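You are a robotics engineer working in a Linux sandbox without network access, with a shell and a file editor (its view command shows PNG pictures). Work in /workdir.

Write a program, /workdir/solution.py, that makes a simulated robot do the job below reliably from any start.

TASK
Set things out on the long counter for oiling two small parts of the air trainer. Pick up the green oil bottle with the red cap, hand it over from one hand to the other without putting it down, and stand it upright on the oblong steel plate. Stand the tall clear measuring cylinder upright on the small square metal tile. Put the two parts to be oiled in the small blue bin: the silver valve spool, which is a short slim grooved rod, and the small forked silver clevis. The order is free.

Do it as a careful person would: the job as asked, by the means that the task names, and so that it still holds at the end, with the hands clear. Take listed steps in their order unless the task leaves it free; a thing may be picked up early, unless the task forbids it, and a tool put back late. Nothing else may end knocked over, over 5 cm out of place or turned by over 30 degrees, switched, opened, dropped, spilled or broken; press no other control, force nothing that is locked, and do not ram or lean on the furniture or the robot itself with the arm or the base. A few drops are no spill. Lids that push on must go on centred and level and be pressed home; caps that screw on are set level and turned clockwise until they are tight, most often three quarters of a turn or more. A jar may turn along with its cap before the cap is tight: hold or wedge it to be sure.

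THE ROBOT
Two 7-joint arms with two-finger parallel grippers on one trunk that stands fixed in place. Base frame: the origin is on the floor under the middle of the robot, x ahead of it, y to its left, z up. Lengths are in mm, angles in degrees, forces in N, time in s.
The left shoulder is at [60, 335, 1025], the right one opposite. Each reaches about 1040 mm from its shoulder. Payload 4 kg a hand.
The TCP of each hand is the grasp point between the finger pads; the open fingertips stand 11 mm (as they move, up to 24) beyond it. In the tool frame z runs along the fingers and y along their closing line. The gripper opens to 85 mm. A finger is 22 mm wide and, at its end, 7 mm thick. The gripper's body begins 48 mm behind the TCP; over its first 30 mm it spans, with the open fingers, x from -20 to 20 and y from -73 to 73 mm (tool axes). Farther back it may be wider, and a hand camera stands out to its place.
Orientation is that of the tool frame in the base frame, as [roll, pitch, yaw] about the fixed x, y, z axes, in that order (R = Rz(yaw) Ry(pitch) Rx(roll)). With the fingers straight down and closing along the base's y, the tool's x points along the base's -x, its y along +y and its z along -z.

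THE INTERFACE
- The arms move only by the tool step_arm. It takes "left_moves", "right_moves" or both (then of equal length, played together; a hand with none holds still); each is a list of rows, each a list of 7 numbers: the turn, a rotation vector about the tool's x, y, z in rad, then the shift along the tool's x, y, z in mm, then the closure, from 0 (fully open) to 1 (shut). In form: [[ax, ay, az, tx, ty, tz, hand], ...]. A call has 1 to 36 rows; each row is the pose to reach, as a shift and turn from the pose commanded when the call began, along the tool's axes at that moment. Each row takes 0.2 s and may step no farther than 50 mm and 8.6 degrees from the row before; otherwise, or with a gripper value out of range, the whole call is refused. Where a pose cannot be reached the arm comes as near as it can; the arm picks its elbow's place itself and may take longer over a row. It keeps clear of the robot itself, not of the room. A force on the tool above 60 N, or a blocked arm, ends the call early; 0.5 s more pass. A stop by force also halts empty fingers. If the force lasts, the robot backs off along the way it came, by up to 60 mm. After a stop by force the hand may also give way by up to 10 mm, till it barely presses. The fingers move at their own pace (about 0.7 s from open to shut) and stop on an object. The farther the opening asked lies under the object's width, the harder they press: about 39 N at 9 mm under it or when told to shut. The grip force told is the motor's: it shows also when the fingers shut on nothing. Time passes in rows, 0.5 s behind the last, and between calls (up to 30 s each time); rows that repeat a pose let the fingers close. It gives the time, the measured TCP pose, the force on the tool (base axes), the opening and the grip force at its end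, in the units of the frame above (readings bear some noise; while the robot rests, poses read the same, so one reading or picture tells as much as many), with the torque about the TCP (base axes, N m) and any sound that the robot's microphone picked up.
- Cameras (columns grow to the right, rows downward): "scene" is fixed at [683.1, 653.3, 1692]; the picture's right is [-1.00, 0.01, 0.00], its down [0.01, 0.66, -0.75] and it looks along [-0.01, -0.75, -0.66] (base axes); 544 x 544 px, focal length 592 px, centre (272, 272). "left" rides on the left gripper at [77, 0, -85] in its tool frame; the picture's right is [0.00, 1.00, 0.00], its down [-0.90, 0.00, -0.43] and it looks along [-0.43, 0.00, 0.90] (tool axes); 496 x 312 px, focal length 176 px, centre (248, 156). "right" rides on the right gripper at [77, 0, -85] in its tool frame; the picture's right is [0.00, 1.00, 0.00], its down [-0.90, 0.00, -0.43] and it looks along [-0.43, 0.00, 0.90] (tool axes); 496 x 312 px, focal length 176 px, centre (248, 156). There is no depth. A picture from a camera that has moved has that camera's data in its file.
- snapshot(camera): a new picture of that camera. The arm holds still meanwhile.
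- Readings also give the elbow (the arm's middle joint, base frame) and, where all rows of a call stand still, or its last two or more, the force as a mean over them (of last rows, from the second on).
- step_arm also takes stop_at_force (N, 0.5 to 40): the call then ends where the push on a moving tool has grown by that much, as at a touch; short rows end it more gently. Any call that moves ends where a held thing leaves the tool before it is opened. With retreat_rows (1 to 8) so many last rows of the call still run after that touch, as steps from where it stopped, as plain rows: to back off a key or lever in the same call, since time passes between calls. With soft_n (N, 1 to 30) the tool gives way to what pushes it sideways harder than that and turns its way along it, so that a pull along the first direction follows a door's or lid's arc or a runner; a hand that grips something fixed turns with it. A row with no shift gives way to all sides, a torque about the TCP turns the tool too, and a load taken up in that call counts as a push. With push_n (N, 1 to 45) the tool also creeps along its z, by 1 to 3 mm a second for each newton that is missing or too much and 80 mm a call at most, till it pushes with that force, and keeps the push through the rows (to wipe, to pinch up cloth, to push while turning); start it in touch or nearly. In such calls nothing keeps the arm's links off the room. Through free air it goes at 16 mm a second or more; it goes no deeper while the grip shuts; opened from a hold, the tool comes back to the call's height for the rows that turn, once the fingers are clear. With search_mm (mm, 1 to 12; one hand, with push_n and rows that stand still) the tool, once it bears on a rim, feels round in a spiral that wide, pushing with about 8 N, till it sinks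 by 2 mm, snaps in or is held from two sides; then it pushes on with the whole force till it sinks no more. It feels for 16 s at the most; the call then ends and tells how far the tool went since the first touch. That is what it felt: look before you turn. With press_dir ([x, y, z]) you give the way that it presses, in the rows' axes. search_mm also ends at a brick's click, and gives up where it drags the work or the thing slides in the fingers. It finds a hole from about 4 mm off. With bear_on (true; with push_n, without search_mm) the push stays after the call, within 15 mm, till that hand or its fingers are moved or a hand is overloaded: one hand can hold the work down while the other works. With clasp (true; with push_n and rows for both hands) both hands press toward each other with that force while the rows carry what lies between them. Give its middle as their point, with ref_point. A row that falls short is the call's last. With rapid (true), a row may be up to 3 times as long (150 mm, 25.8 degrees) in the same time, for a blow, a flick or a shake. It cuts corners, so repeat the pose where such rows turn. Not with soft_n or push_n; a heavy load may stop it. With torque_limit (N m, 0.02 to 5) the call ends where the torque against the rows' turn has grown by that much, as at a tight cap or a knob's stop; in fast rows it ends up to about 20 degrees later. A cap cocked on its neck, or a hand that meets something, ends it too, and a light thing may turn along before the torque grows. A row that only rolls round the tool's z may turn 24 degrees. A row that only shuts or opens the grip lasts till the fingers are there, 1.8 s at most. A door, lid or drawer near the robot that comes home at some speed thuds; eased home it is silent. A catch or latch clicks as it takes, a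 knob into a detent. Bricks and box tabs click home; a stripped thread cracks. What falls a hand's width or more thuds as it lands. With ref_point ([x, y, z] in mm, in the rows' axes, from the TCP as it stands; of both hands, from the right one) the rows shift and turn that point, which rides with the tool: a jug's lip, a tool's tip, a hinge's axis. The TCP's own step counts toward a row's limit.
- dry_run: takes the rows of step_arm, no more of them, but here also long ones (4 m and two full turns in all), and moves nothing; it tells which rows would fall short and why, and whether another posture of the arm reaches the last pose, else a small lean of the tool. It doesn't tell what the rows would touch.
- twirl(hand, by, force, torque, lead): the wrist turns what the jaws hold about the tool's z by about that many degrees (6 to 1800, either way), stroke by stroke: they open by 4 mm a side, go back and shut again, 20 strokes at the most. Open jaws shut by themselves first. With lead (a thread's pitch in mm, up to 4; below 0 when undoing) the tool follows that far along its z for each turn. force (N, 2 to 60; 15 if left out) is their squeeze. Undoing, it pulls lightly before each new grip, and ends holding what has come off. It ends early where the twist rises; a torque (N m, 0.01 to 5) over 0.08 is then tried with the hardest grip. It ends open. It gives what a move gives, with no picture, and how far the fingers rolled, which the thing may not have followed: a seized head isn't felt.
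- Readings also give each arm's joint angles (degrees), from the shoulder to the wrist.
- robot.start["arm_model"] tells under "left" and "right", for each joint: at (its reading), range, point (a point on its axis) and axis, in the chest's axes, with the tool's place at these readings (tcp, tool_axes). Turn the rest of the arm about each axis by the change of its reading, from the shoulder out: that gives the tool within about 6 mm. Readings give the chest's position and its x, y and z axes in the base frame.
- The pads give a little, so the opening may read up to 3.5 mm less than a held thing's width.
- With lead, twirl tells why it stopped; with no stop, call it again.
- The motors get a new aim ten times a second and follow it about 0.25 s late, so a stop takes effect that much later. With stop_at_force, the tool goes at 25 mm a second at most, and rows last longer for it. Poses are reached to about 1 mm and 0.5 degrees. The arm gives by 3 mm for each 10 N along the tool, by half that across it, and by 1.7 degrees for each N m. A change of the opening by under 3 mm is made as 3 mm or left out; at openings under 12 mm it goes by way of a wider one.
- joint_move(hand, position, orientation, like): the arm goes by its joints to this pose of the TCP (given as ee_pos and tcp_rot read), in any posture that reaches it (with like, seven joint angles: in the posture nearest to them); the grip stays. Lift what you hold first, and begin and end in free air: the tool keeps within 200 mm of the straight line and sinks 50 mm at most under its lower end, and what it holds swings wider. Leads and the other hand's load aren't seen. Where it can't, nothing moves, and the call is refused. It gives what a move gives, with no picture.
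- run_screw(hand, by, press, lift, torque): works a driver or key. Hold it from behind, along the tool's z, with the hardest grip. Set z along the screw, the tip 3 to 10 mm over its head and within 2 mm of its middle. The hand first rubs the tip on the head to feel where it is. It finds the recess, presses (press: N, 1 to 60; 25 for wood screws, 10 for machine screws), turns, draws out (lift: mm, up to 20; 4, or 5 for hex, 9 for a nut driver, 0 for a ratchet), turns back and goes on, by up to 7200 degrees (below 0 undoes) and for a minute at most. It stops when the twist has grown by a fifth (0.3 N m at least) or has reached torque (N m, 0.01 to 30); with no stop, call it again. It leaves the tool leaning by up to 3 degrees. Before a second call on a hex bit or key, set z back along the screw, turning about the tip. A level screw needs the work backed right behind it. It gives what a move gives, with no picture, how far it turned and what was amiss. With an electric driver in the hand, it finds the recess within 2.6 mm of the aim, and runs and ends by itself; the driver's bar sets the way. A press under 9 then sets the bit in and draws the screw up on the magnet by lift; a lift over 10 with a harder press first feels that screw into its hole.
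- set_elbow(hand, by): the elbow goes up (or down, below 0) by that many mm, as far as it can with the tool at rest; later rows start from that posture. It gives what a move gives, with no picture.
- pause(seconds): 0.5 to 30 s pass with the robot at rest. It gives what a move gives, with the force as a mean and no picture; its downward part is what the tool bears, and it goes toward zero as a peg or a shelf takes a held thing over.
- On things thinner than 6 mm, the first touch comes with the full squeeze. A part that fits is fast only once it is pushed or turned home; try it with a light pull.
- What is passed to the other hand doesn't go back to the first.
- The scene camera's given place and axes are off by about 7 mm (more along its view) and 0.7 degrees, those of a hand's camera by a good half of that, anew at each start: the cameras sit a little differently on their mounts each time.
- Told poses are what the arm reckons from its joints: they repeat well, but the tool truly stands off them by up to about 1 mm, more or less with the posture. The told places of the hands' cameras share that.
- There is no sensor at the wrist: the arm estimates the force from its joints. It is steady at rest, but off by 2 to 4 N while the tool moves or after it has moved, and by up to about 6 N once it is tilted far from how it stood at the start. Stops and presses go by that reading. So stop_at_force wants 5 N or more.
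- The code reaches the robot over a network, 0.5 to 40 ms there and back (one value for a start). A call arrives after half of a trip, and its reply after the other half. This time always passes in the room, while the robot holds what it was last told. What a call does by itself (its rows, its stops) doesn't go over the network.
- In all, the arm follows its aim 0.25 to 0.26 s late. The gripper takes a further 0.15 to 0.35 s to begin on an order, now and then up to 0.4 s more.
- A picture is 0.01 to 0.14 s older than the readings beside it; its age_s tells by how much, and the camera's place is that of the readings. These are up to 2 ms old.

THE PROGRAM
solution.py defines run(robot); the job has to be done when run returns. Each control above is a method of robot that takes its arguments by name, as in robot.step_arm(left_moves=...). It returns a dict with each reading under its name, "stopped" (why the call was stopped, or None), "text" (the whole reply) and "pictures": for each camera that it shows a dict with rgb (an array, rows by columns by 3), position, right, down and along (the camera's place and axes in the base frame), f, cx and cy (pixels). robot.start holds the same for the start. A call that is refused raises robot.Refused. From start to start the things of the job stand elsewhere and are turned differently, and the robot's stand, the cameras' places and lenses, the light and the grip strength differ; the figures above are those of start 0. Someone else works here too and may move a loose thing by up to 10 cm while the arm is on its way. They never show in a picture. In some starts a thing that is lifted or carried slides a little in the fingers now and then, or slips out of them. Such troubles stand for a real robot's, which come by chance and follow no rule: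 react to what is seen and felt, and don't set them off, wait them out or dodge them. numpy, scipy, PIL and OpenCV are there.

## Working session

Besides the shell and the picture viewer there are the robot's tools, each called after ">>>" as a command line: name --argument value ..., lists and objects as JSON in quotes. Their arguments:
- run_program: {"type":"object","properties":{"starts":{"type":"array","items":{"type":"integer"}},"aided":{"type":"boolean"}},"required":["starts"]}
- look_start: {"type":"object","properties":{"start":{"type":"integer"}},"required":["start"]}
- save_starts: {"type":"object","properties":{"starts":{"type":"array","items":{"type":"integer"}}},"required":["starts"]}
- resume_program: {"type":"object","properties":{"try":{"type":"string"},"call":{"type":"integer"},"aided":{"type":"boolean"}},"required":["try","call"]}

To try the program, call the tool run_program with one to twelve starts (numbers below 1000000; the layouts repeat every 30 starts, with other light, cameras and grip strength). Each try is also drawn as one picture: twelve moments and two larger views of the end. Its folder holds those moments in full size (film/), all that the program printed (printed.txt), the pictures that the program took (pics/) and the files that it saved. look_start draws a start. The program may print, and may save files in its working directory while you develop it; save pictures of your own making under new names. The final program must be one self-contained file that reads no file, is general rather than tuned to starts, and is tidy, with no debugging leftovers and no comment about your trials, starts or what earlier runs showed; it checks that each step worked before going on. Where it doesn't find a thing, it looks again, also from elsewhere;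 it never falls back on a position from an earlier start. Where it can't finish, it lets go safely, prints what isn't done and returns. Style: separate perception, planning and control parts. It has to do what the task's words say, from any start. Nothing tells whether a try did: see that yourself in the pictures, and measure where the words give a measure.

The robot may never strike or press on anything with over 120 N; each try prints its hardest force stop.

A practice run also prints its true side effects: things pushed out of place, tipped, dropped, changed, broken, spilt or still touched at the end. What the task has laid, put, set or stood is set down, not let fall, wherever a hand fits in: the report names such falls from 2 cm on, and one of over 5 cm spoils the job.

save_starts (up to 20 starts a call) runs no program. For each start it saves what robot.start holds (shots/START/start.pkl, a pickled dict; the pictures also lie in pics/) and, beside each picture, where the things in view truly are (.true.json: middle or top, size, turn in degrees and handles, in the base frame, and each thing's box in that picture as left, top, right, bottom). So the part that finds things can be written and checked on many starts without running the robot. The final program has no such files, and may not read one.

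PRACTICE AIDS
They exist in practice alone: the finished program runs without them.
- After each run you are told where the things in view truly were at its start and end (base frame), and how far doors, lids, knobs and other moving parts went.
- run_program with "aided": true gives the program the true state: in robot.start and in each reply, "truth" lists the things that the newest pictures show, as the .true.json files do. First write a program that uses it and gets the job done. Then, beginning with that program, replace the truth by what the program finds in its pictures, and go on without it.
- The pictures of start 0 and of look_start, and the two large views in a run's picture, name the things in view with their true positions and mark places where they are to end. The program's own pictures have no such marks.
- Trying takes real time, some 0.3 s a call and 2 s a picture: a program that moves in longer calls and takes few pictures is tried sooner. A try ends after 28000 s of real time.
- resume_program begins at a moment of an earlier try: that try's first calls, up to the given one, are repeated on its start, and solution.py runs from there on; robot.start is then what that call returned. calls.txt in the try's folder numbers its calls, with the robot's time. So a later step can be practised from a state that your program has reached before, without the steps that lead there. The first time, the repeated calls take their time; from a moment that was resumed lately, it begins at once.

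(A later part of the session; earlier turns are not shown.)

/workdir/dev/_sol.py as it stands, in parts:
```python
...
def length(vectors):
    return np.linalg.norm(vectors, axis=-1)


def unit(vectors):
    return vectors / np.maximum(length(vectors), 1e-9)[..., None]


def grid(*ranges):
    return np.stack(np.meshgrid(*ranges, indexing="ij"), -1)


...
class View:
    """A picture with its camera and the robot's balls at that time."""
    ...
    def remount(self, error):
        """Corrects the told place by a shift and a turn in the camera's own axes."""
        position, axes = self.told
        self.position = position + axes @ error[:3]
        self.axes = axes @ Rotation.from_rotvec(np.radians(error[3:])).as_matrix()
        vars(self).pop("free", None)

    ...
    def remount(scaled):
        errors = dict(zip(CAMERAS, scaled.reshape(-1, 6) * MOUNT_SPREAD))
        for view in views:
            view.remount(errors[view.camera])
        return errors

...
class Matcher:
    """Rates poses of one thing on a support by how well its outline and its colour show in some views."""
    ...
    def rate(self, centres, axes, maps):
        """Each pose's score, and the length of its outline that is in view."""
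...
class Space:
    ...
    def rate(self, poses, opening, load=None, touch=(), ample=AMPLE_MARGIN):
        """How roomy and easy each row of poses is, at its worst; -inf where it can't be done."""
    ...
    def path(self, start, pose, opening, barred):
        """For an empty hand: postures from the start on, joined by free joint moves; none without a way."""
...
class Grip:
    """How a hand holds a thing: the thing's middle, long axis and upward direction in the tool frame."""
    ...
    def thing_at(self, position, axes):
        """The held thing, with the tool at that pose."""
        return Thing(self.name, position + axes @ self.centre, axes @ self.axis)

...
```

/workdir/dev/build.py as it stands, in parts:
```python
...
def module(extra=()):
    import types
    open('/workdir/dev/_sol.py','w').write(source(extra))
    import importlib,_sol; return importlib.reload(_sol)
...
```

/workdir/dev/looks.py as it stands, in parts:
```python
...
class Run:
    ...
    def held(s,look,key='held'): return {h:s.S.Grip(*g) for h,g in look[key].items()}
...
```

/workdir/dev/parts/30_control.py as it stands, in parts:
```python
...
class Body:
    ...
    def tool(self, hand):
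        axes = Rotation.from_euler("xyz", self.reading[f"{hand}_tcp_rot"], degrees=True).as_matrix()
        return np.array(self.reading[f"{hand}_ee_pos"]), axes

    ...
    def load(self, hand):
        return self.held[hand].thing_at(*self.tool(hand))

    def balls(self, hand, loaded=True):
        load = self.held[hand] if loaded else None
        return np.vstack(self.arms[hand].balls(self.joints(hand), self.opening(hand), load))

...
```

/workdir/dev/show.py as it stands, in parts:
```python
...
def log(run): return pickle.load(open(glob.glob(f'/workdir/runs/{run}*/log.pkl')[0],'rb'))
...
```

```bash
cd /workdir/dev; sed -n 470,879p parts/20_planning.py
```

```text
        return np.array(core + [(*(self.centre + point), 6) for point in rim])

    def ends_at(self, poses):
        """Balls round the pads and the held thing at poses of the hand."""
        balls = np.vstack([pad_balls(self.width), self.balls])
        return carried(balls, poses[..., :3], tool_axes(poses[..., 3], poses[..., 4]))

    def hang(self, pitch):
        """How far the load or the fingertips reach below the TCP."""
        ends = self.ends_at(np.multiply.outer(pitch, (0, 0, 0, 0, 1)))
        return (ends[..., 3] - ends[..., 2]).max(-1)

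    def hovering(self, pose):
        """The pose over a given one at which a carry ends."""
        return raised(pose, max(COUNTER + self.carry_heights[0] + self.hang(pose[4]) - pose[2], 0))

    def poses(self, centre, headings, pitch):
        """Poses of the hand that have the thing's middle at the given place."""
        headings, pitch = np.broadcast_arrays(np.array(headings, float), pitch)
        position = centre - tool_axes(headings, pitch) @ self.centre
        return np.concatenate([position, np.stack([headings, pitch], -1)], -1)

    def thing_at(self, position, axes):
        """The held thing, with the tool at that pose."""
        return Thing(self.name, position + axes @ self.centre, axes @ self.axis)

    def holding(self, centre, position, axes):
        """This grip with the thing's middle at a place, but midway between the pads, and the tool at that pose."""
        return replace(self, centre=(centre - position) @ axes * (1, 0, 1))


def vessel_grip(name, height, pitch):
    """A grip round an upright vessel, at a height over its foot."""
    axes = tool_axes(0.0, pitch)
    centre = (SIZES[name][2] / 2 - height) * UP + (1 if name == "bottle" else 4, 0, 0)
    return Grip(name, 2 * radius_at(name, height), centre @ axes, UP @ axes, UP @ axes, 0.3 * (pitch - 30))


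def part_grip(name, endwise, pitch, play, ahead, tip_gap):
    """A grip on a lying part, by its ends or across, with the fingertips just over the surface.

    The part's middle lies so far ahead of the middle of the pads.
    """
    width, middle = SIZES[name][0 if endwise else 1], SIZES[name][2] / 2
    tip, p = fingertip(width), np.radians(pitch)
    corner = tip * np.array([np.cos(p), 0, -np.sin(p)]) - PAD_HALF_WIDTH * np.array([np.sin(p), 0, np.cos(p)])
    rise = middle - tip_gap
    behind = rise / np.tan(p)
    before = min(rise * np.tan(p), 2 * PAD_HALF_WIDTH / np.sin(p) - behind)
    axes = tool_axes(0.0, pitch)
    centre = corner + ((before - behind) / 2 + ahead * (1 if endwise else 2), 0, rise)
    axis = np.array([0.0, 1, 0]) if endwise else axes[0]
    merit = 4 - 0.25 * abs(85 - pitch) - 10 * endwise - abs(ahead) - 2 * tip_gap
    return Grip(name, width, centre @ axes, axis, UP @ axes, merit, play)


def toppling_grip(name, pitch, play):
    """A grip round a part that stands on end. With the fingers upright it leans so far that it will lie down."""
    axes = tool_axes(0.0, pitch)
    return Grip(name, SIZES[name][1], np.array([0.0, 0, 12]), UP @ axes, -axes[0], -0.3 * abs(pitch - 40), play)


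def backed_off(poses, distance):
    back = -distance * tool_axes(poses[..., 3], poses[..., 4])[..., 2]
    return poses + np.concatenate([back, 0 * back[..., :2]], -1)


def raised(poses, height):
    return poses + np.array([0, 0, height, 0, 0])


@dataclass
class Choice:
    """A rated way to take or leave a thing. A take names how it is left, and a place if that isn't the goal."""

    score: float = -np.inf
    hand: str = None
    grip: Grip = None
    pose: np.ndarray = None
    leave: "Choice" = None
    aside: Thing = None

    def __bool__(self):
        return bool(np.isfinite(self.score))

    def adapted_to(self, grip):
        """The pose that has the thing at the same place, after it has slid in the hand."""
        thing = self.grip.thing_at(self.pose[:3], tool_axes(*self.pose[3:]))
        return replace(self, grip=grip, pose=grip.poses(thing.centre, *self.pose[3:]))


def best(choices):
    return max(choices, key=lambda choice: choice.score, default=Choice())


def jointly(*scores):
    """The score of steps that all have to work: mostly that of the worst."""
    return min(scores) + 0.1 * (np.mean(scores) - min(scores)) if np.isfinite(min(scores)) else -np.inf


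def in_place(name, things, slack=1.0):
    """Whether a thing is seen to rest well on or in its goal."""
    thing, goal = things.get(name), things.get(GOALS[name])
    if thing is None or goal is None:
        return False
    offset = abs((thing.centre - goal.centre) @ turn_about(UP, goal.yaw))[:2]
    if name in PARTS:
        return offset.max() < BIN_INSIDE and thing.centre[2] < goal.top
    allowed = 10 * slack + np.array([PLATE_LEEWAY * (name == "bottle"), 0])
    return thing.standing and support_of(thing, things) == goal.name and (offset < allowed).all()


@dataclass
class Planner:
    """Chooses hands, grips and poses. Once the bottle is handed over, only its keeper takes it."""

    arms: dict
    things: dict
    giver: str = None
    keeper: str = None
    failures: tuple = ()
    leeway: float = 0.0

    def having(self, *things):
        return replace(self, things={**self.things, **{thing.name: thing for thing in things}})

    def space(self, hand, without=None, other=None):
        things = {name: thing for name, thing in self.things.items() if name != without}
        return Space(self.arms[hand], things, other, leeway=self.leeway)

    def hands_for(self, name):
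        return (self.keeper,) if name == "bottle" and self.keeper else HANDS

    def shunned(self, hand, poses):
        """A penalty for poses like those that have failed before."""
        return sum(25.0 * (length(pose_change(pose, poses)) < 20) for failed, pose in self.failures if failed == hand)

    def draw(self, hand, thing):
        """The change of pose that draws a far bottle along the counter to where the arm can lift it."""
        spoke = (self.arms[hand].shoulder - thing.centre) * (1, 1, 0)
        needed = thing is self.things.get("bottle") and support_of(thing, self.things) == "counter"
        return np.append(needed * max(length(spoke) - LIFTING_REACH, 0) * unit(spoke), (0, 0))

    def choose(self, hand, grip, thing, poses, merits=0.0, other=None):
        """The best of some poses at a thing, for coming or going empty and for rising or sinking with it."""
        space, touch = self.space(hand, thing.name, other), ("counter", support_of(thing, self.things))
        empty = np.stack([backed_off(poses, share * APPROACH) for share in (0, 0.3, 0.65, 1)], 1)
        draw = self.draw(hand, thing)
        if length(draw) > LONGEST_DRAW:
            return Choice()
        loaded = np.stack([poses, raised(poses, grip.lift * (other is None))], 1) + draw
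        scores = self.space(hand, thing.name).rate(loaded, grip.width, None if grip.name in PARTS else grip, touch)
        able = np.isfinite(scores)
        if able.any():
            scores[able] = np.minimum(scores[able], space.rate(empty[able], grip.opening, touch=touch))
        scores += grip.merit + merits - 0.25 * length(draw) - self.shunned(hand, poses)
        return Choice(scores.max(), hand, grip, poses[scores.argmax()])

    # Ways to take and to leave things

    def stand(self, hand, grip, thing, heading=None, other=None):
        """The best pose at which a grip meets an upright vessel, near a heading if one is given."""
        headings = self.space(hand).outward(thing.centre) + np.arange(-90, 91, 7.5)
        merits = 0.0 if heading is None else -0.12 * abs(wrap(headings - heading))
        return self.choose(hand, grip, thing, grip.poses(thing.centre, headings, grip.upright_pitch), merits, other)

    def on_goal(self, name, along=0.0):
        goal = self.things[GOALS[name]]
        return upright(name, goal.centre + along * goal.axis, goal.top)

    def onto_goal(self, hand, grip, heading=None):
        """The best pose for standing a vessel on its goal; on the plate a little nearer if that is far."""
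        choices = [self.stand(hand, grip, self.on_goal(grip.name), heading)]
        if grip.name == "bottle" and choices[0].score < 5:
            plate = self.things["plate"]
            nearer = np.sign((self.arms[hand].shoulder - plate.centre) @ plate.axis)
            for along in (PLATE_LEEWAY / 2, PLATE_LEEWAY):
                choice = self.stand(hand, grip, self.on_goal("bottle", nearer * along), heading)
                choices.append(replace(choice, score=choice.score - 0.3 * along))
        return best(choices)

    def bin_poses(self, hand, grip):
        """Poses at which a part can be let go in the bin, and their scores: the lower the better."""
        box, space = self.things["bin"], self.space(hand, grip.name)
        pitches = (90, 75, 60) if grip.endwise else (grip.upright_pitch,)
        options = []
        for turn, pitch, aside, ahead in product(range(0, 360, 45), pitches, range(-24, 25, 8), (0, 14)):
            along, across = level(box.yaw + turn + np.array([0, 90]))
            if not (grip.endwise and ahead):
                shift = aside * along if grip.endwise else aside * across + ahead * along
                options.append(grip.poses(box.centre + shift, box.yaw + turn, pitch))
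        options = np.array(options)
        options[:, 2] = box.seat + grip.hang(options[:, 4])
        poses, scores = [], []
        for drop, cost in DROP_COSTS.items():
            if np.max(scores, initial=-np.inf) < AMPLE_MARGIN - cost:
                rows = np.stack([raised(options, height) for height in (drop, 25, 45, OVER_BIN)], 1)
                poses.append(rows[:, 0])
                scores.append(space.rate(rows, grip.width + BIN_PLAY, grip, ("counter",), 8.0) - cost)
        poses = np.vstack(poses)
        return poses, np.concatenate(scores) - self.shunned(hand, poses)

    @cached_property
    def room_for_spool(self):
        """If the spool is still to be laid, the best ways to do it: their scores and the balls of the room needed."""
        take = "spool" in self.things and not in_place("spool", self.things) and self.part_transfer("spool")
        if not take:
            return None
        poses, scores = self.bin_poses(take.hand, take.grip)
        top = np.argsort(-scores)[:30]
        return scores[top] - scores.max(), take.grip.ends_at(poses[top])

    def into_bin(self, hand, grip, heading=None):
        """The best pose at which to let a part go in the bin, leaving room for the other."""
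        box = self.things["bin"]
        poses, scores = self.bin_poses(hand, grip)
        laid = carried(grip.balls, poses[:, :3], tool_axes(poses[:, 3], poses[:, 4]))
        if grip.name == "spool" and not in_place("clevis", self.things):
            scores += 0.7 * np.minimum(length((laid.mean(1)[:, :3] - box.centre)[:, :2]), 16)
        if grip.name == "clevis" and self.room_for_spool:
            losses, needed = self.room_for_spool
            laid[..., 2] -= (poses[:, 2] - grip.hang(poses[:, 4]) - box.seat)[:, None]
            scores += (losses - 3 * np.clip(8 - ball_gap(laid[:, None], needed), 0, 11)).max(-1)
        if heading is not None:
            outward = self.space(hand).outward(box.centre)
            scores -= 0.08 * abs(wrap(poses[:, 3] - outward) - wrap(heading - outward))
        return Choice(scores.max(), hand, grip, poses[scores.argmax()])

    def put_aside(self, hand, grip, pose):
        """The nearest pose at which a load can be left on bare counter."""
        space = self.space(hand)
        radius = (SIZES[grip.name][0] + 1) / 2
        choice = Choice()
        for distance, direction in [(0, 0), *product((30, 60, 100, 160), range(0, 360, 45))]:
            place = pose[:3] + tool_axes(pose[3], pose[4]) @ grip.centre + distance * level(direction)
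            place[2] = COUNTER + SIZES[grip.name][2] / 2
            bare = space.ground_gap(place) > radius + min(distance / 2, 15)
            if bare and place[0] > min(pose[0] - 10, SAFE_FROM_EDGE) and choice.score < 25 - 0.5 * distance:
                headings = np.append(pose[3], space.outward(place) + np.arange(-60, 61, 20))
                merits = -0.5 * distance - 0.3 * np.minimum(abs(wrap(headings - pose[3])), 60)
                poses = grip.poses(place, headings, grip.upright_pitch)
                poses[:, 2] = COUNTER + grip.hang(poses[:, 4])
                choice = best([choice, self.choose(hand, grip, Thing(grip.name, place, UP), poses, merits)])
        return choice

    # Whole transfers

    def part_transfer(self, name):
        return next(filter(None, (self.part_transfer_with(name, *kind) for kind in PART_GRIPS)), Choice())

    def part_transfer_with(self, name, play, shifts, tip_gaps, leeway):
        part, plans = self.things[name], []
        for endwise, hand in product((False, True), HANDS):
            takes = []
            for pitch, ahead, tip_gap in product((90, 80, 70, 60, 50, 42), shifts, tip_gaps):
                grip = part_grip(name, endwise, pitch, play, ahead, tip_gap)
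                if part.on_end:
                    pitch -= 30
                    grip = toppling_grip(name, pitch, play)
                poses = grip.poses(part.centre, part.yaw + 90 * endwise + np.array([0, 180]), pitch)
                takes.append(replace(self, leeway=leeway).choose(hand, grip, part, poses))
            for take in sorted(filter(None, takes), key=lambda choice: -choice.score)[:2]:
                if take.score > best(plans).score - 3:
                    leave = self.into_bin(hand, take.grip, take.pose[3])
                    plans.append(replace(take, score=jointly(take.score, 10 + leave.score), leave=leave))
        return best(plans)

    def vessel_transfer(self, name, aside=None):
        """One hand moves a standing vessel onto its goal, or to a place aside."""
        plans = []
        for hand, pitch in product(self.hands_for(name), (10, 18, 25, 32)):
            grip = vessel_grip(name, HIGH_GRIPS[name], pitch)
            take = self.stand(hand, grip, self.things[name])
            if take:
                leave = self.stand(hand, grip, aside) if aside else self.onto_goal(hand, grip)
                plans.append(replace(take, score=jointly(take.score, leave.score), leave=leave, aside=aside))
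        return best(plans)

    def bottle_transfer(self):
        """One hand takes the bottle high or low; the other takes it over there where it is free."""
        high = [vessel_grip("bottle", HIGH_GRIPS["bottle"], pitch) for pitch in (8, 15, 22)]
        low = [vessel_grip("bottle", LOW_GRIP, pitch) for pitch in (10, 14, 18)]
        plans = []
        for giver, (first, second) in product(HANDS, ((high, low), (low, high))):
            take = best(self.stand(giver, grip, self.things["bottle"]) for grip in first)
            if take:
                leave = best(self.onto_goal(OTHER[giver], grip) for grip in second)
                score = jointly(take.score, leave.score) + 30 * (giver == self.giver)
                plans.append(replace(take, score=score, leave=leave))
        return best(plans)

    def righting(self, name):
        """One hand takes a lying vessel from above, to stand it up nearby."""
        vessel, plans = self.things[name], []
        for hand, height, pitch in product(self.hands_for(name), (80, 60, 100), (4, 12, 20)):
            grip = vessel_grip(name, height, pitch)
            poses = grip.poses(vessel.centre, [vessel.yaw], pitch + 90)
            take = self.choose(hand, grip, vessel, poses, -0.2 * abs(height - 80))
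            plans.append(replace(take, aside=vessel))
        return best(plans)

    def transfer(self, name):
        if name in PARTS:
            return self.part_transfer(name)
        if not self.things[name].standing:
            return self.righting(name)
        return self.bottle_transfer() if name == "bottle" and not self.keeper else self.vessel_transfer(name)

    def detour(self, side, start, goal):
        """A penalty for a way of the bottle that is roundabout or high."""
        space = self.space(side.hand, "bottle")
        poses = space.haul(space.arm.inverse(start), start, goal, side.grip, "plate")
        if poses is None:
            return 100.0
        return 0.08 * max(length(np.diff(poses[:, :3], axis=0)).sum() - length((goal - start)[:3]) - 25, 0)

    def meeting(self, take, start):
        """The pose in which the giver offers the bottle: low, over bare counter and on its way."""
        giver, receiver = take, take.leave
        places = grid(np.arange(520.0, 821, 60), np.arange(-420, 241, 60), (0, 60, 140)).reshape(-1, 3)
        costs = 0.25 * places[:, 2] + 0.03 * sum(length((places - side.pose[:3])[:, :2]) for side in (giver, receiver))
        costs += 0.6 * np.clip(60 - self.space(giver.hand, "bottle").ground_gap(places), 0, 40)
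        places[:, 2] += COUNTER + giver.grip.carry_heights[0] + SIZES["bottle"][2] / 2
        sides = []
        for side in (giver, receiver):
            headings = (-1 if side.hand == "left" else 1) * np.array([20, 35, 50, 65, 80])
            poses = side.grip.poses(places[:, None], headings + np.zeros((len(places), 1)), side.grip.upright_pitch)
            rows = np.stack([poses, backed_off(poses, APPROACH)], -2).reshape(-1, 2, 5)
            space = self.space(side.hand, "bottle")
            scores = np.minimum(space.rate(rows, FULL_OPENING), space.rate(rows[:, :1], side.grip.width, side.grip))
            sides.append((poses, scores.reshape(poses.shape[:2]) - self.shunned(side.hand, poses)))
        (gives, give_scores), (takes, take_scores) = sides
        scores = np.minimum(give_scores[:, :, None], take_scores[:, None, :]) - costs[:, None, None]
        scores -= 0.4 * np.maximum(110 - abs(gives[:, :, None, 3] - takes[:, None, :, 3]), 0)
        plans = {}
        for index in np.argsort(-scores, axis=None)[:200]:
            place, i, j = np.unravel_index(index, scores.shape)
            score, give, get = scores[place, i, j], gives[place, i], takes[place, j]
            if len(plans) == MEETINGS_TRIED or score <= best(plans.values()).score:
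                break
            pair = [np.vstack(self.arms[hand].balls(self.arms[hand].inverse(pose), FULL_OPENING))
                    for hand, pose in ((giver.hand, give), (receiver.hand, get))]
            if place not in plans and ball_gap(*pair) > 4:
                score -= self.detour(giver, start, give)
                score -= self.detour(receiver, get, receiver.grip.hovering(receiver.pose))
                plans[place] = Choice(score, giver.hand, giver.grip, give)
        return best(plans.values())

    def take_over(self, hand, held, bottle, other):
        """The best way to take the bottle above or below the grip in which the other hand holds it."""
        below = min(LOW_GRIP, held.height - GRIP_SPACING + 3)
        above = max(HIGH_GRIPS["bottle"], held.height + GRIP_SPACING - 3)
        plans = []
        for height, pitch in product((below, above), (4, 10, 14, 18, 22)):
            grip = vessel_grip("bottle", height, pitch)
            take = 18 < height < HIGHEST_HOLD - 6 and self.stand(hand, grip, bottle, other=other)
            if take:
                plans.append(replace(take, score=jointly(take.score + 12, self.onto_goal(hand, grip).score)))
        return best(plans)

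    # The order

    def best_order(self, names):
        """The open transfers as choices, in the order whose worst step is best."""
        known = {}

        def steps(order):
            for i, name in enumerate(order):
                moved = tuple(sorted(set(order[:i]) & set(PROFILES)))
                if (name, moved) not in known:
                    known[name, moved] = self.having(*map(self.on_goal, moved)).transfer(name)
                yield name, known[name, moved]

        def rating(order):
            scores = np.maximum([choice.score for _, choice in steps(order)], -1000)
            rolls_about = set(PARTS) <= set(order) and order.index("spool") < order.index("clevis")
            return scores.mean() + min(scores.min(), 20) - 3 * rolls_about

        return dict(steps(max(permutations(names), key=rating)))

    def making_way(self, name):
        """A vessel's move to a free place after which a transfer that can't be done now can be done."""
        plans = []
        places = grid(np.arange(530.0, 831, 75), np.arange(-490, 211, 70), [COUNTER]).reshape(-1, 3)
        for vessel in (self.things[other] for other in PROFILES if other in self.things):
            out_of_reach = upright(vessel.name, (5000, 0), COUNTER)
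            if not vessel.standing or not (vessel.name == name or self.having(out_of_reach).transfer(name)):
                continue
            free = places[self.space("left", vessel.name).ground_gap(places) > 65]
            for place in free[np.argsort(length(free - vessel.centre))]:
                after = self.having(upright(vessel.name, place, COUNTER))
                score = after.transfer(name).score
                if score > best(plans).score and GOALS[vessel.name] in self.things:
                    move = self.vessel_transfer(vessel.name, after.things[vessel.name])
                    plans.append(replace(move, score=min(move.score, score, after.transfer(vessel.name).score)))
                if best(plans).score > 12:
                    break
        return best(plans)

    def next_take(self, names):
        """What to take next, and how."""
        steps = self.best_order(names)
        for name, choice in steps.items():
            if not choice and not self.transfer(name):
                move = self.making_way(name)
                if move:
                    return move
        return next(filter(None, map(self.transfer, steps)), Choice())
```

```bash
cd /workdir/dev; cat tilts.py; echo ------; cat slides2.py; echo -----; cat t_inhand3.py; cat show.py | head -40; cat build.py
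```

```text
import sys,pickle,show,glob,os,numpy as np
from scipy.spatial.transform import Rotation
def tool(r,h): return np.array(r[h+'_ee_pos']),Rotation.from_euler('xyz',r[h+'_tcp_rot'],degrees=True).as_matrix()
tl=lambda a: np.degrees(np.arccos(np.clip(a[2],-1,1)))
for r in [os.path.basename(x) for a in sys.argv[1:] for x in sorted(glob.glob('/workdir/runs/'+a))]:
    if not os.path.exists(f'/workdir/runs/{r}/looks.pkl'): continue
    L=show.pickle.load(open(f'/workdir/runs/{r}/log.pkl','rb')); K=pickle.load(open(f'/workdir/runs/{r}/looks.pkl','rb')); first={}; rows={}
    for k in K:
        c=k['call']-1; rd=[l[2] for l in L[:c+1] if 'left_ee_pos' in l[2]][-1]; T=L[c][3]
        for h in('left','right'):
            g=k['held'].get(h)
            if not g or g[0] not in('bottle','cylinder'): first.pop(h,None); continue
            first.setdefault(h,(g,c)); g0,c0=first[h]; g1=k['held_after'][h]; p,A=tool(rd,h)
            t=T[g[0]]
            rows.setdefault((c0,h,g[0]),[]).append((t['tilt'],tl(A@g0[3]),tl(A@g1[3]),np.array(t['centre'])-(p+A@g0[2]),np.array(t['centre'])-(p+A@g1[2])))
    for key,v in rows.items():
        d=max(abs(a-b) for a,b,*_ in v); e=max(abs(a-c) for a,b,c,*_ in v)
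        last=v[-1]
        if d>1.5 or e>1.5 or max(np.linalg.norm(x[3]) for x in v)>4 or max(np.linalg.norm(x[4]) for x in v)>4:
            print(r[:11],*key,'true tilt in hand %.0f est err %.0f'%(d,e),'| true shift',last[3],'est err',last[4],'max %.0f'%max(np.linalg.norm(x[4]) for x in v))
------
import show,sys,glob,os,numpy as np
from scipy.spatial.transform import Rotation as R
n=0
for r in [os.path.basename(x) for a in sys.argv[1:] for x in sorted(glob.glob('/workdir/runs/'+a))]:
    L=show.pickle.load(open(f'/workdir/runs/{r}/log.pkl','rb')); cur={}; out=[]
    for i,(_,k,rep,T) in enumerate(L):
        if 'left_ee_pos' not in rep: continue
        for h in('left','right'):
            f=rep[h+'_grasp_force']; p=np.array(rep[h+'_ee_pos']); A=R.from_euler('xyz',rep[h+'_tcp_rot'],degrees=True).as_matrix()
            if f>10:
                if h not in cur:
                    nm=min((x for x in T if x in('bottle','cylinder','spool','clevis')),key=lambda x:np.linalg.norm(np.array(T[x]['centre'])-p)); cur[h]=[nm,None,rep['t'],0,p]; n+=nm in('spool','clevis')
                c=cur[h]; t=T[c[0]]; c[3]+=np.linalg.norm(p-c[4]); c[4]=p
                if t['call']==i:
                    q=(np.array(t['centre'])-p)@A
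                    if c[1] is not None and np.linalg.norm(q-c[1])>2.6: out.append('%s@%d %s t%.0f d%.0f'%(c[0][:3],i,(A@(q-c[1])).round().astype(int),rep['t']-c[2],c[3]))
                    c[1]=q
            elif h in cur:
                c=cur.pop(h)
                if 'left the tool' in (rep['stopped'] or ''): out.append('%s@%d LOST t%.0f d%.0f'%(c[0][:3],i,rep['t']-c[2],c[3]+np.linalg.norm(p-c[4])))
    if out: print(r,' | '.join(out))
print(n,'part grips')
-----
"""in_hand on logged looks with a held vessel: error against the truth, without the likeness gate"""
import build,looks,sys,glob,os,pickle,numpy as np,cv2
cv2.setNumThreads(1)
S=build.module()
def one(run):
    R=looks.Run(S,run); out=[]; last=None
    for lk in R.looks:
        call=lk['call']-1; T=R.truth(call,3)
        for h,g in R.held(lk).items():
            if g.name not in S.PROFILES: continue
            pos,axes=R.tool(call,h); load=g.thing_at(pos,axes); slid=(load.centre-T[g.name].centre)@load.axis if g.name in T else np.nan
            V=R.views(lk); seen=S.seen_in_hand(load,axes[:,1],V)
            out.append((run,call,g.name,slid,(load.centre-seen.centre)@load.axis,g.height))
    return out
if __name__=='__main__':
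    from multiprocessing import Pool
    runs=[os.path.basename(r) for a in sys.argv[1:] for r in sorted(glob.glob('/workdir/runs/'+a))]
    with Pool(2) as p: D=sum(p.map(one,runs,1),[])
    for n in S.PROFILES:
        A=[d for d in D if d[2]==n]; print(n,len(A),'with truth',sum(np.isfinite(d[3]) for d in A))
        print('  slides',[(d[0][-2:],d[1],round(d[3]),round(d[4])) for d in A if d[3]>=8])
        print('  false',[(d[0][-2:],d[1],round(d[3]),round(d[4]),round(d[5])) for d in A if d[3]<8 and abs(d[4])>8])
        print('  unknown',[(d[0][-2:],d[1],round(d[4]),round(d[5])) for d in A if np.isnan(d[3]) and abs(d[4])>8])
import pickle,sys,glob,numpy as np
np.set_printoptions(precision=1,suppress=True,linewidth=200)
def log(run): return pickle.load(open(glob.glob(f'/workdir/runs/{run}*/log.pkl')[0],'rb'))
if __name__=='__main__':
    L=log(sys.argv[1]); a,b=int(sys.argv[2]),int(sys.argv[3]); thing=sys.argv[4] if len(sys.argv)>4 else None
    for i in range(a,min(b+1,len(L))):
        n,k,r,T=L[i][:4]
        tr=f" | {np.array(T[thing]['centre'])} y{T[thing]['yaw']:.0f} t{T[thing]['tilt']} age{i-T[thing]['call']}" if thing in T else ''
        if n=='snapshot': print(i,'snap',k['camera'],tr); continue
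        h=k.get('hand') or ('left' if 'left_moves' in k else 'right')
        if h+'_ee_pos' not in r: print(i,n); continue
        print(i,n[:5],h[0],'t%.0f'%r['t'],np.array(r[h+'_ee_pos']),np.array(r[h+'_tcp_rot'])[1:],'F',np.array(r[h+'_contact_force']),'o',r[h+'_opening'],r[h+'_grasp_force'],(r['stopped'] or '')[:70],tr)
import sys,glob
def source(extra=()):
    fs=sorted(glob.glob('/workdir/dev/parts/[0-8]*.py'))+['/workdir/dev/parts/'+e for e in extra]
    return ''.join(open(f).read() for f in fs).rstrip('\n')+'\n'
def module(extra=()):
    import types
    open('/workdir/dev/_sol.py','w').write(source(extra))
    import importlib,_sol; return importlib.reload(_sol)
if __name__=='__main__':
    open('/workdir/solution.py','w').write(source(sys.argv[1:]))
```

```bash
cd /workdir/dev; export OMP_NUM_THREADS=1 OPENBLAS_NUM_THREADS=1; cat > tilts2.py <<'E'
"""true tilt of held vessels over all logged runs"""
import show,sys,glob,os,numpy as np,pickle
from scipy.spatial.transform import Rotation as R
rows=[]
for f in sorted(glob.glob('/workdir/runs/*/log.pkl')):
    r=f.split('/')[-2]
    if r<'016': continue
    L=pickle.load(open(f,'rb')); cur={}
    for i,e in enumerate(L):
        if len(e)<4: break
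        _,k,rep,T=e[:4]
        if 'left_ee_pos' in rep: rd=rep
        if not T: continue
        for h in('left','right'):
            fo=rd[h+'_grasp_force']; p=np.array(rd[h+'_ee_pos']); A=R.from_euler('xyz',rd[h+'_tcp_rot'],degrees=True).as_matrix()
            if fo>10:
                if h not in cur:
                    nm=min((x for x in T if x in('bottle','cylinder','spool','clevis')),key=lambda x:np.linalg.norm(np.array(T[x]['centre'])-p)); cur[h]=dict(run=r,name=nm,hand=h,call=i,seq=[],pitch=np.degrees(np.arcsin(-A[2,2])))
                c=cur[h]; t=T[c['name']]
                if t['call']==i and c['name'] in('bottle','cylinder'):
                    d=np.array(t['centre'])-p; fw=A[:,2]*(1,1,0); fw/=np.linalg.norm(fw)
                    c['seq'].append((i,t['tilt'],d@fw,-d[2],np.degrees(np.arcsin(-A[2,2]))))
            elif h in cur:
                c=cur.pop(h)
                if c['seq']: rows.append(c)
pickle.dump(rows,open('tilts.pkl','wb'))
for n in('bottle','cylinder'):
    X=[c for c in rows if c['name']==n]; m=np.array([max(s[1] for s in c['seq']) for c in X]); print(n,len(X),np.bincount(np.minimum(m,20).astype(int)))
    for c in X:
        if max(s[1] for s in c['seq'])>=3:
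            out=[];last=None
            for s in c['seq']:
                if last is None or abs(s[1]-last[1])>=1 or abs(s[3]-last[3])>3: out.append('%d:t%d a%.0f d%.0f'%s[:4]); last=s
            print(' ',c['run'],c['hand'][0],'p%.0f'%c['pitch'],' | '.join(out[:7]))
E
python3 tilts2.py
```

```text
bottle 260 [ 80 170   0   2   1   1   0   0   0   0   0   0   0   0   0   0   0   0   0   0   6]
  016_start19 l p22 158:t0 a1 d-50 | 159:t1 a1 d-50 | 175:t0 a1 d-50 | 179:t10 a9 d-49 | 183:t15 a13 d-48 | 187:t19 a17 d-47 | 191:t20 a17 d-47
  016_start19 l p70 341:t90 a15 d1 | 346:t84 a16 d3 | 350:t74 a15 d5 | 354:t61 a-13 d8 | 358:t48 a-11 d11 | 362:t22 a-4 d15 | 366:t1 a1 d15
  025_start101 r p22 36:t0 a1 d4 | 41:t1 a1 d3 | 45:t7 a-6 d56 | 49:t35 a-28 d47 | 53:t30 a-25 d50 | 85:t29 a-23 d50
  025_start101 l p18 108:t29 a30 d-4 | 109:t28 a36 d-5
  025_start101 l p70 272:t90 a14 d2 | 277:t80 a14 d5
  025_start101 l p70 328:t90 a-7 d2 | 337:t73 a-7 d-0 | 341:t56 a6 d-2 | 345:t39 a6 d-4 | 349:t22 a4 d-6 | 353:t5 a-17 d46
  025_start107 r p22 36:t0 a0 d4 | 41:t5 a3 d57 | 48:t4 a3 d57
  025_start107 r p22 122:t0 a1 d2 | 131:t1 a2 d2 | 135:t3 a1 d6
  025_start107 l p22 170:t3 a2 d-45 | 218:t1 a-0 d-45
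  027_start117 l p22 96:t0 a-1 d4 | 101:t4 a1 d59 | 108:t3 a1 d59
cylinder 126 [36 86  0  2  0  0  0  0  1  0  0  0  0  0  0  0  0  0  0  0  1]
  025_start105 r p32 37:t0 a4 d10 | 38:t3 a5 d24
  027_start115 r p70 484:t90 a-5 d5 | 489:t89 a-5 d5 | 493:t72 a-6 d3 | 497:t59 a6 d1
  028_start146 l p32 68:t0 a3 d10 | 69:t8 a3 d24
  029_start126 l p32 76:t0 a5 d10 | 97:t2 a-10 d58 | 99:t3 a-10 d58 | 101:t1 a-11 d60
```

```bash
cd /workdir/dev; grep -n -A28 "def seen_in_hand\|def in_hand" parts_ctx7/*.py | cut -d- -f3- | head -70; echo; grep -n -A22 "def seen_in_hand\|def in_hand" parts_ctx9/*.py | cut -d- -f3- | head -40; ls /workdir/runs/*/looks.pkl | cut -d/ -f4 | cut -c1-3 | uniq -c; du -sh /workdir/runs; df -h /workdir | tail -1
```

```text
parts_ctx7/17_world.py:20:def seen_in_hand(vessel, closing_line, views):
    """A held vessel as the views show it: it may have slid down between the pads."""
    def slid(fit):
        return fit.sure and (vessel.centre - fit.thing.centre) @ vessel.axis > LEAST_SLIDE

    matcher = Matcher(vessel.name, views, {}, None, vessel.centre)
    shifts = np.array([-vessel.axis, np.cross(vessel.axis, closing_line)])
    centres = vessel.centre + grid(np.arange(0.0, 91, 3), np.arange(-6, 7, 3)).reshape(-1, 2) @ shifts
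    starts = np.argsort(-matcher.rate(centres, np.tile(vessel.axis, (len(centres), 1)), matcher.coarse)[0])[:4]
    fits = [matcher.refine(centre, vessel.axis, shifts, closing_line) for centre in (vessel.centre, *centres[starts])]
    near, new = fits[0], max(fits, key=lambda fit: fit.score)
    if slid(new) and (slid(near) or new.score > 1.5 * near.score):
        return replace(vessel, centre=new.thing.centre)
    return vessel


class World:
    """What the pictures have shown of the things and of the cameras."""

    def __init__(self):
        self.mounts = {}
        self.things = {}
        self.gone = {}
        self.refuted = []

    def view(self, camera, picture, balls):
        view = View(camera, picture, balls)
        view.remount(self.mounts.get(camera, np.zeros(6)))
        return view

parts_ctx9/17_world.py:20:def seen_in_hand(vessel, closing_line, views):
    """A held vessel as the views show it: it may have slid down between the pads."""
    def slid(fit):
        return (vessel.centre - fit.thing.centre) @ vessel.axis > LEAST_SLIDE

    matcher = Matcher(vessel, views, {}, None)
    shifts = np.array([vessel.axis, np.cross(vessel.axis, closing_line)])
    fits = [matcher.refine(vessel.centre - slide * vessel.axis, vessel.axis, shifts) for slide in range(0, 91, 6)]
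    fit = max(fits, key=lambda fit: fit.score / (1.15 if slid(fit) else 1))
    return replace(vessel, centre=fit.thing.centre) if slid(fit) and fit.score > 0.6 * SURE[vessel.name] else vessel


class World:
    """What the pictures have shown of the things and of the cameras."""

    def __init__(self):
        self.mounts = {}
        self.things = {}
        self.gone = {}
        self.refuted = []

    def view(self, camera, picture, balls):
        view = View(camera, picture, balls)
      1 007
      6 008
      8 009
      1 010
      1 011
      7 012
      8 016
      6 017
      8 019
     10 020
     10 021
     10 022
     10 023
      1 024
     10 025
      1 026
     10 027
     11 028
     12 029
     12 030
      1 033
      1 035
      1 038
      1 039
32G	/workdir/runs
/dev/vda        252G   34G   48G  42% /
```

```bash
cd /workdir/dev; export OMP_NUM_THREADS=1 OPENBLAS_NUM_THREADS=1; mkdir -p /tmp/held; cat > held_data.py <<'E'
"""caches the logged looks with a held vessel"""
import build,looks,sys,glob,os,pickle,numpy as np
S=build.module()
for f in sorted(glob.glob('/workdir/runs/*/looks.pkl')):
    run=f.split('/')[-2]
    if run<sys.argv[1] or os.path.exists(f'/tmp/held/{run}.pkl'): continue
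    try: R=looks.Run(S,run)
    except Exception as e: print(run,e); continue
    out=[]
    for lk in R.looks:
        call=lk['call']-1
        if any(R.L[c][0]!='snapshot' for c in range(call-2,call+1)): continue
        for h,g in R.held(lk).items():
            if g.name not in S.PROFILES: continue
            t=R.L[call][3].get(g.name)
            if not t or call-t['call']>=3: continue
            pos,axes=R.tool(call,h); balls=np.vstack([R.balls(call,x) for x in S.HANDS])
            pics=[(R.L[c][1]['camera'],R.L[c][2]['pictures'][R.L[c][1]['camera']]) for c in range(call-2,call+1)]
            out.append(dict(run=run,call=call,hand=h,grip=(g.name,g.width,g.centre,g.axis,g.up),pos=pos,axes=axes,balls=balls,pics=pics,mounts=R.mounts,truth=t,things=lk['before']))
    pickle.dump(out,open(f'/tmp/held/{run}.pkl','wb')); print(run,len(out),end='; ')
E
time python3 held_data.py 022; du -sh /tmp/held
```

```text
022_start65 24; 022_start68 23; 022_start72 22; 022_start74 30; 022_start75 20; 022_start76 22; 022_start77 18; 022_start78 23; 022_start79 31; 022_start90 26; 023_start79 30; 023_start91 20; 023_start92 29; 023_start93 24; 023_start94 20; 023_start95 28; 023_start96 26; 023_start97 20; 023_start98 25; 023_start99 21; 024_start79 0; 025_start100 22; 025_start101 47; 025_start102 24; 025_start103 26; 025_start104 24; 025_start105 21; 025_start106 21; 025_start107 30; 025_start108 25; 025_start109 30; 026_start100 0; 027_start110 26; 027_start111 25; 027_start112 22; 027_start113 21; 027_start114 21; 027_start115 32; 027_start116 23; 027_start117 26; 027_start118 21; 027_start119 25; 028_start115 23; 028_start140 26; 028_start141 20; 028_start142 23; 028_start143 20; 028_start144 21; 028_start145 23; 028_start146 26; 028_start147 22; 028_start148 20; 028_start149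 22; 029_start120 25; 029_start121 20; 029_start122 30; 029_start123 25; 029_start124 22; 029_start125 23; 029_start126 34; 029_start127 20; 029_start128 24; 029_start129 21; 029_start130 21; 029_start131 24; 030_start132 24; 030_start133 29; 030_start134 23; 030_start135 20; 030_start136 22; 030_start137 18; 030_start138 23; 030_start139 25; 030_start172 23; 030_start174 20; 030_start176 24; 030_start178 20; 033_start219 21; 035_start228 23; 038_start228 9; 039_start228 5; 3.2G	/tmp/held
real	0m11.503s
user	0m6.328s
sys	0m3.113s
```

```bash
cd /workdir/dev; export OMP_NUM_THREADS=1 OPENBLAS_NUM_THREADS=1; cat > t_tilt.py <<'E'
import build,sys,glob,os,pickle,numpy as np,cv2,time
cv2.setNumThreads(1)
S=build.module()
from _sol import *
def views_of(d):
    V=[]
    for cam,p in d['pics']:
        v=View(cam,p,d['balls']); v.remount(d['mounts'].get(cam,np.zeros(6))); V.append(v)
    return V
def free_fit(vessel,line,views):
    m=Matcher(vessel,views,{},None); ahead=np.cross(vessel.axis,line)*-1; H=170
    def poses(q):
        top=vessel.centre+(H/2-q[:,:1])*vessel.axis+q[:,1:2]*ahead; foot=vessel.centre+(-H/2-q[:,:1])*vessel.axis+q[:,2:3]*ahead
        return (top+foot)/2,unit(top-foot)
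    def climb(q,moves):
        for maps,step in((m.coarse,1),(m.fine,.4),(m.fine,.15)):
            for _ in range(6):
                Q=q+2.5*step*moves; sc,sh=m.rate(*poses(Q),maps); b=sc.argmax(); q=Q[b]
                if b==0: break
        return sc[b],q
    M3=grid(*[(0,-1,1)]*3).reshape(-1,3)*(1,1,1.5); M2=grid((0,-1,1),(0,-1,1)).reshape(-1,2)@np.array([(1,0,0),(0,1,1)])
    Q=grid(np.arange(-8,91,4.),np.arange(-24,25,3.),np.arange(-50,51,5.)).reshape(-1,3)
    sc=m.rate(*poses(Q),m.coarse)[0]; out=[]
    for _ in range(8):
        b=sc.argmax(); out.append(climb(Q[b],M3)); sc[length((Q-Q[b])*(1,1,.6))<7]=0
    out.append(climb(np.zeros(3),M3))
    flat=[climb(np.array([s,0.,0]),M2) for s in range(0,91,6)]
    return out,flat,ahead
def one(f):
    res=[]
    for d in pickle.load(open(f,'rb')):
        g=Grip(*d['grip']); load=g.thing_at(d['pos'],d['axes']); t=time.time()
        out,flat,ahead=free_fit(load,d['axes'][:,1],views_of(d)); T=np.array(d['truth']['centre'])-load.centre
        res.append(dict(run=d['run'],call=d['call'],name=g.name,height=g.height,out=out,flat=flat,true=(-T@load.axis,T@ahead,d['truth']['tilt']),prior_tilt=np.degrees(np.arccos(load.axis[2])),dt=time.time()-t))
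    return res
if __name__=='__main__':
    from multiprocessing import Pool
    with Pool(2) as p: D=sum(p.map(one,sorted(glob.glob('/tmp/held/*.pkl')),1),[])
    pickle.dump(D,open('/tmp/tilt1.pkl','wb')); print(len(D),np.mean([d['dt'] for d in D]))
E
time python3 t_tilt.py
```

```text
Still running in the background as job /tmp/bash_jobs.1000/863d9e7dc17f (pid 13586)./workdir/dev/t_tilt.py:34: RuntimeWarning: invalid value encountered in arccos
  res.append(dict(run=d['run'],call=d['call'],name=g.name,height=g.height,out=out,flat=flat,true=(-T@load.axis,T@ahead,d['truth']['tilt']),prior_tilt=np.degrees(np.arccos(load.axis[2])),dt=time.time()-t))
/workdir/dev/t_tilt.py:34: RuntimeWarning: invalid value encountered in arccos
  res.append(dict(run=d['run'],call=d['call'],name=g.name,height=g.height,out=out,flat=flat,true=(-T@load.axis,T@ahead,d['truth']['tilt']),prior_tilt=np.degrees(np.arccos(load.axis[2])),dt=time.time()-t))
```

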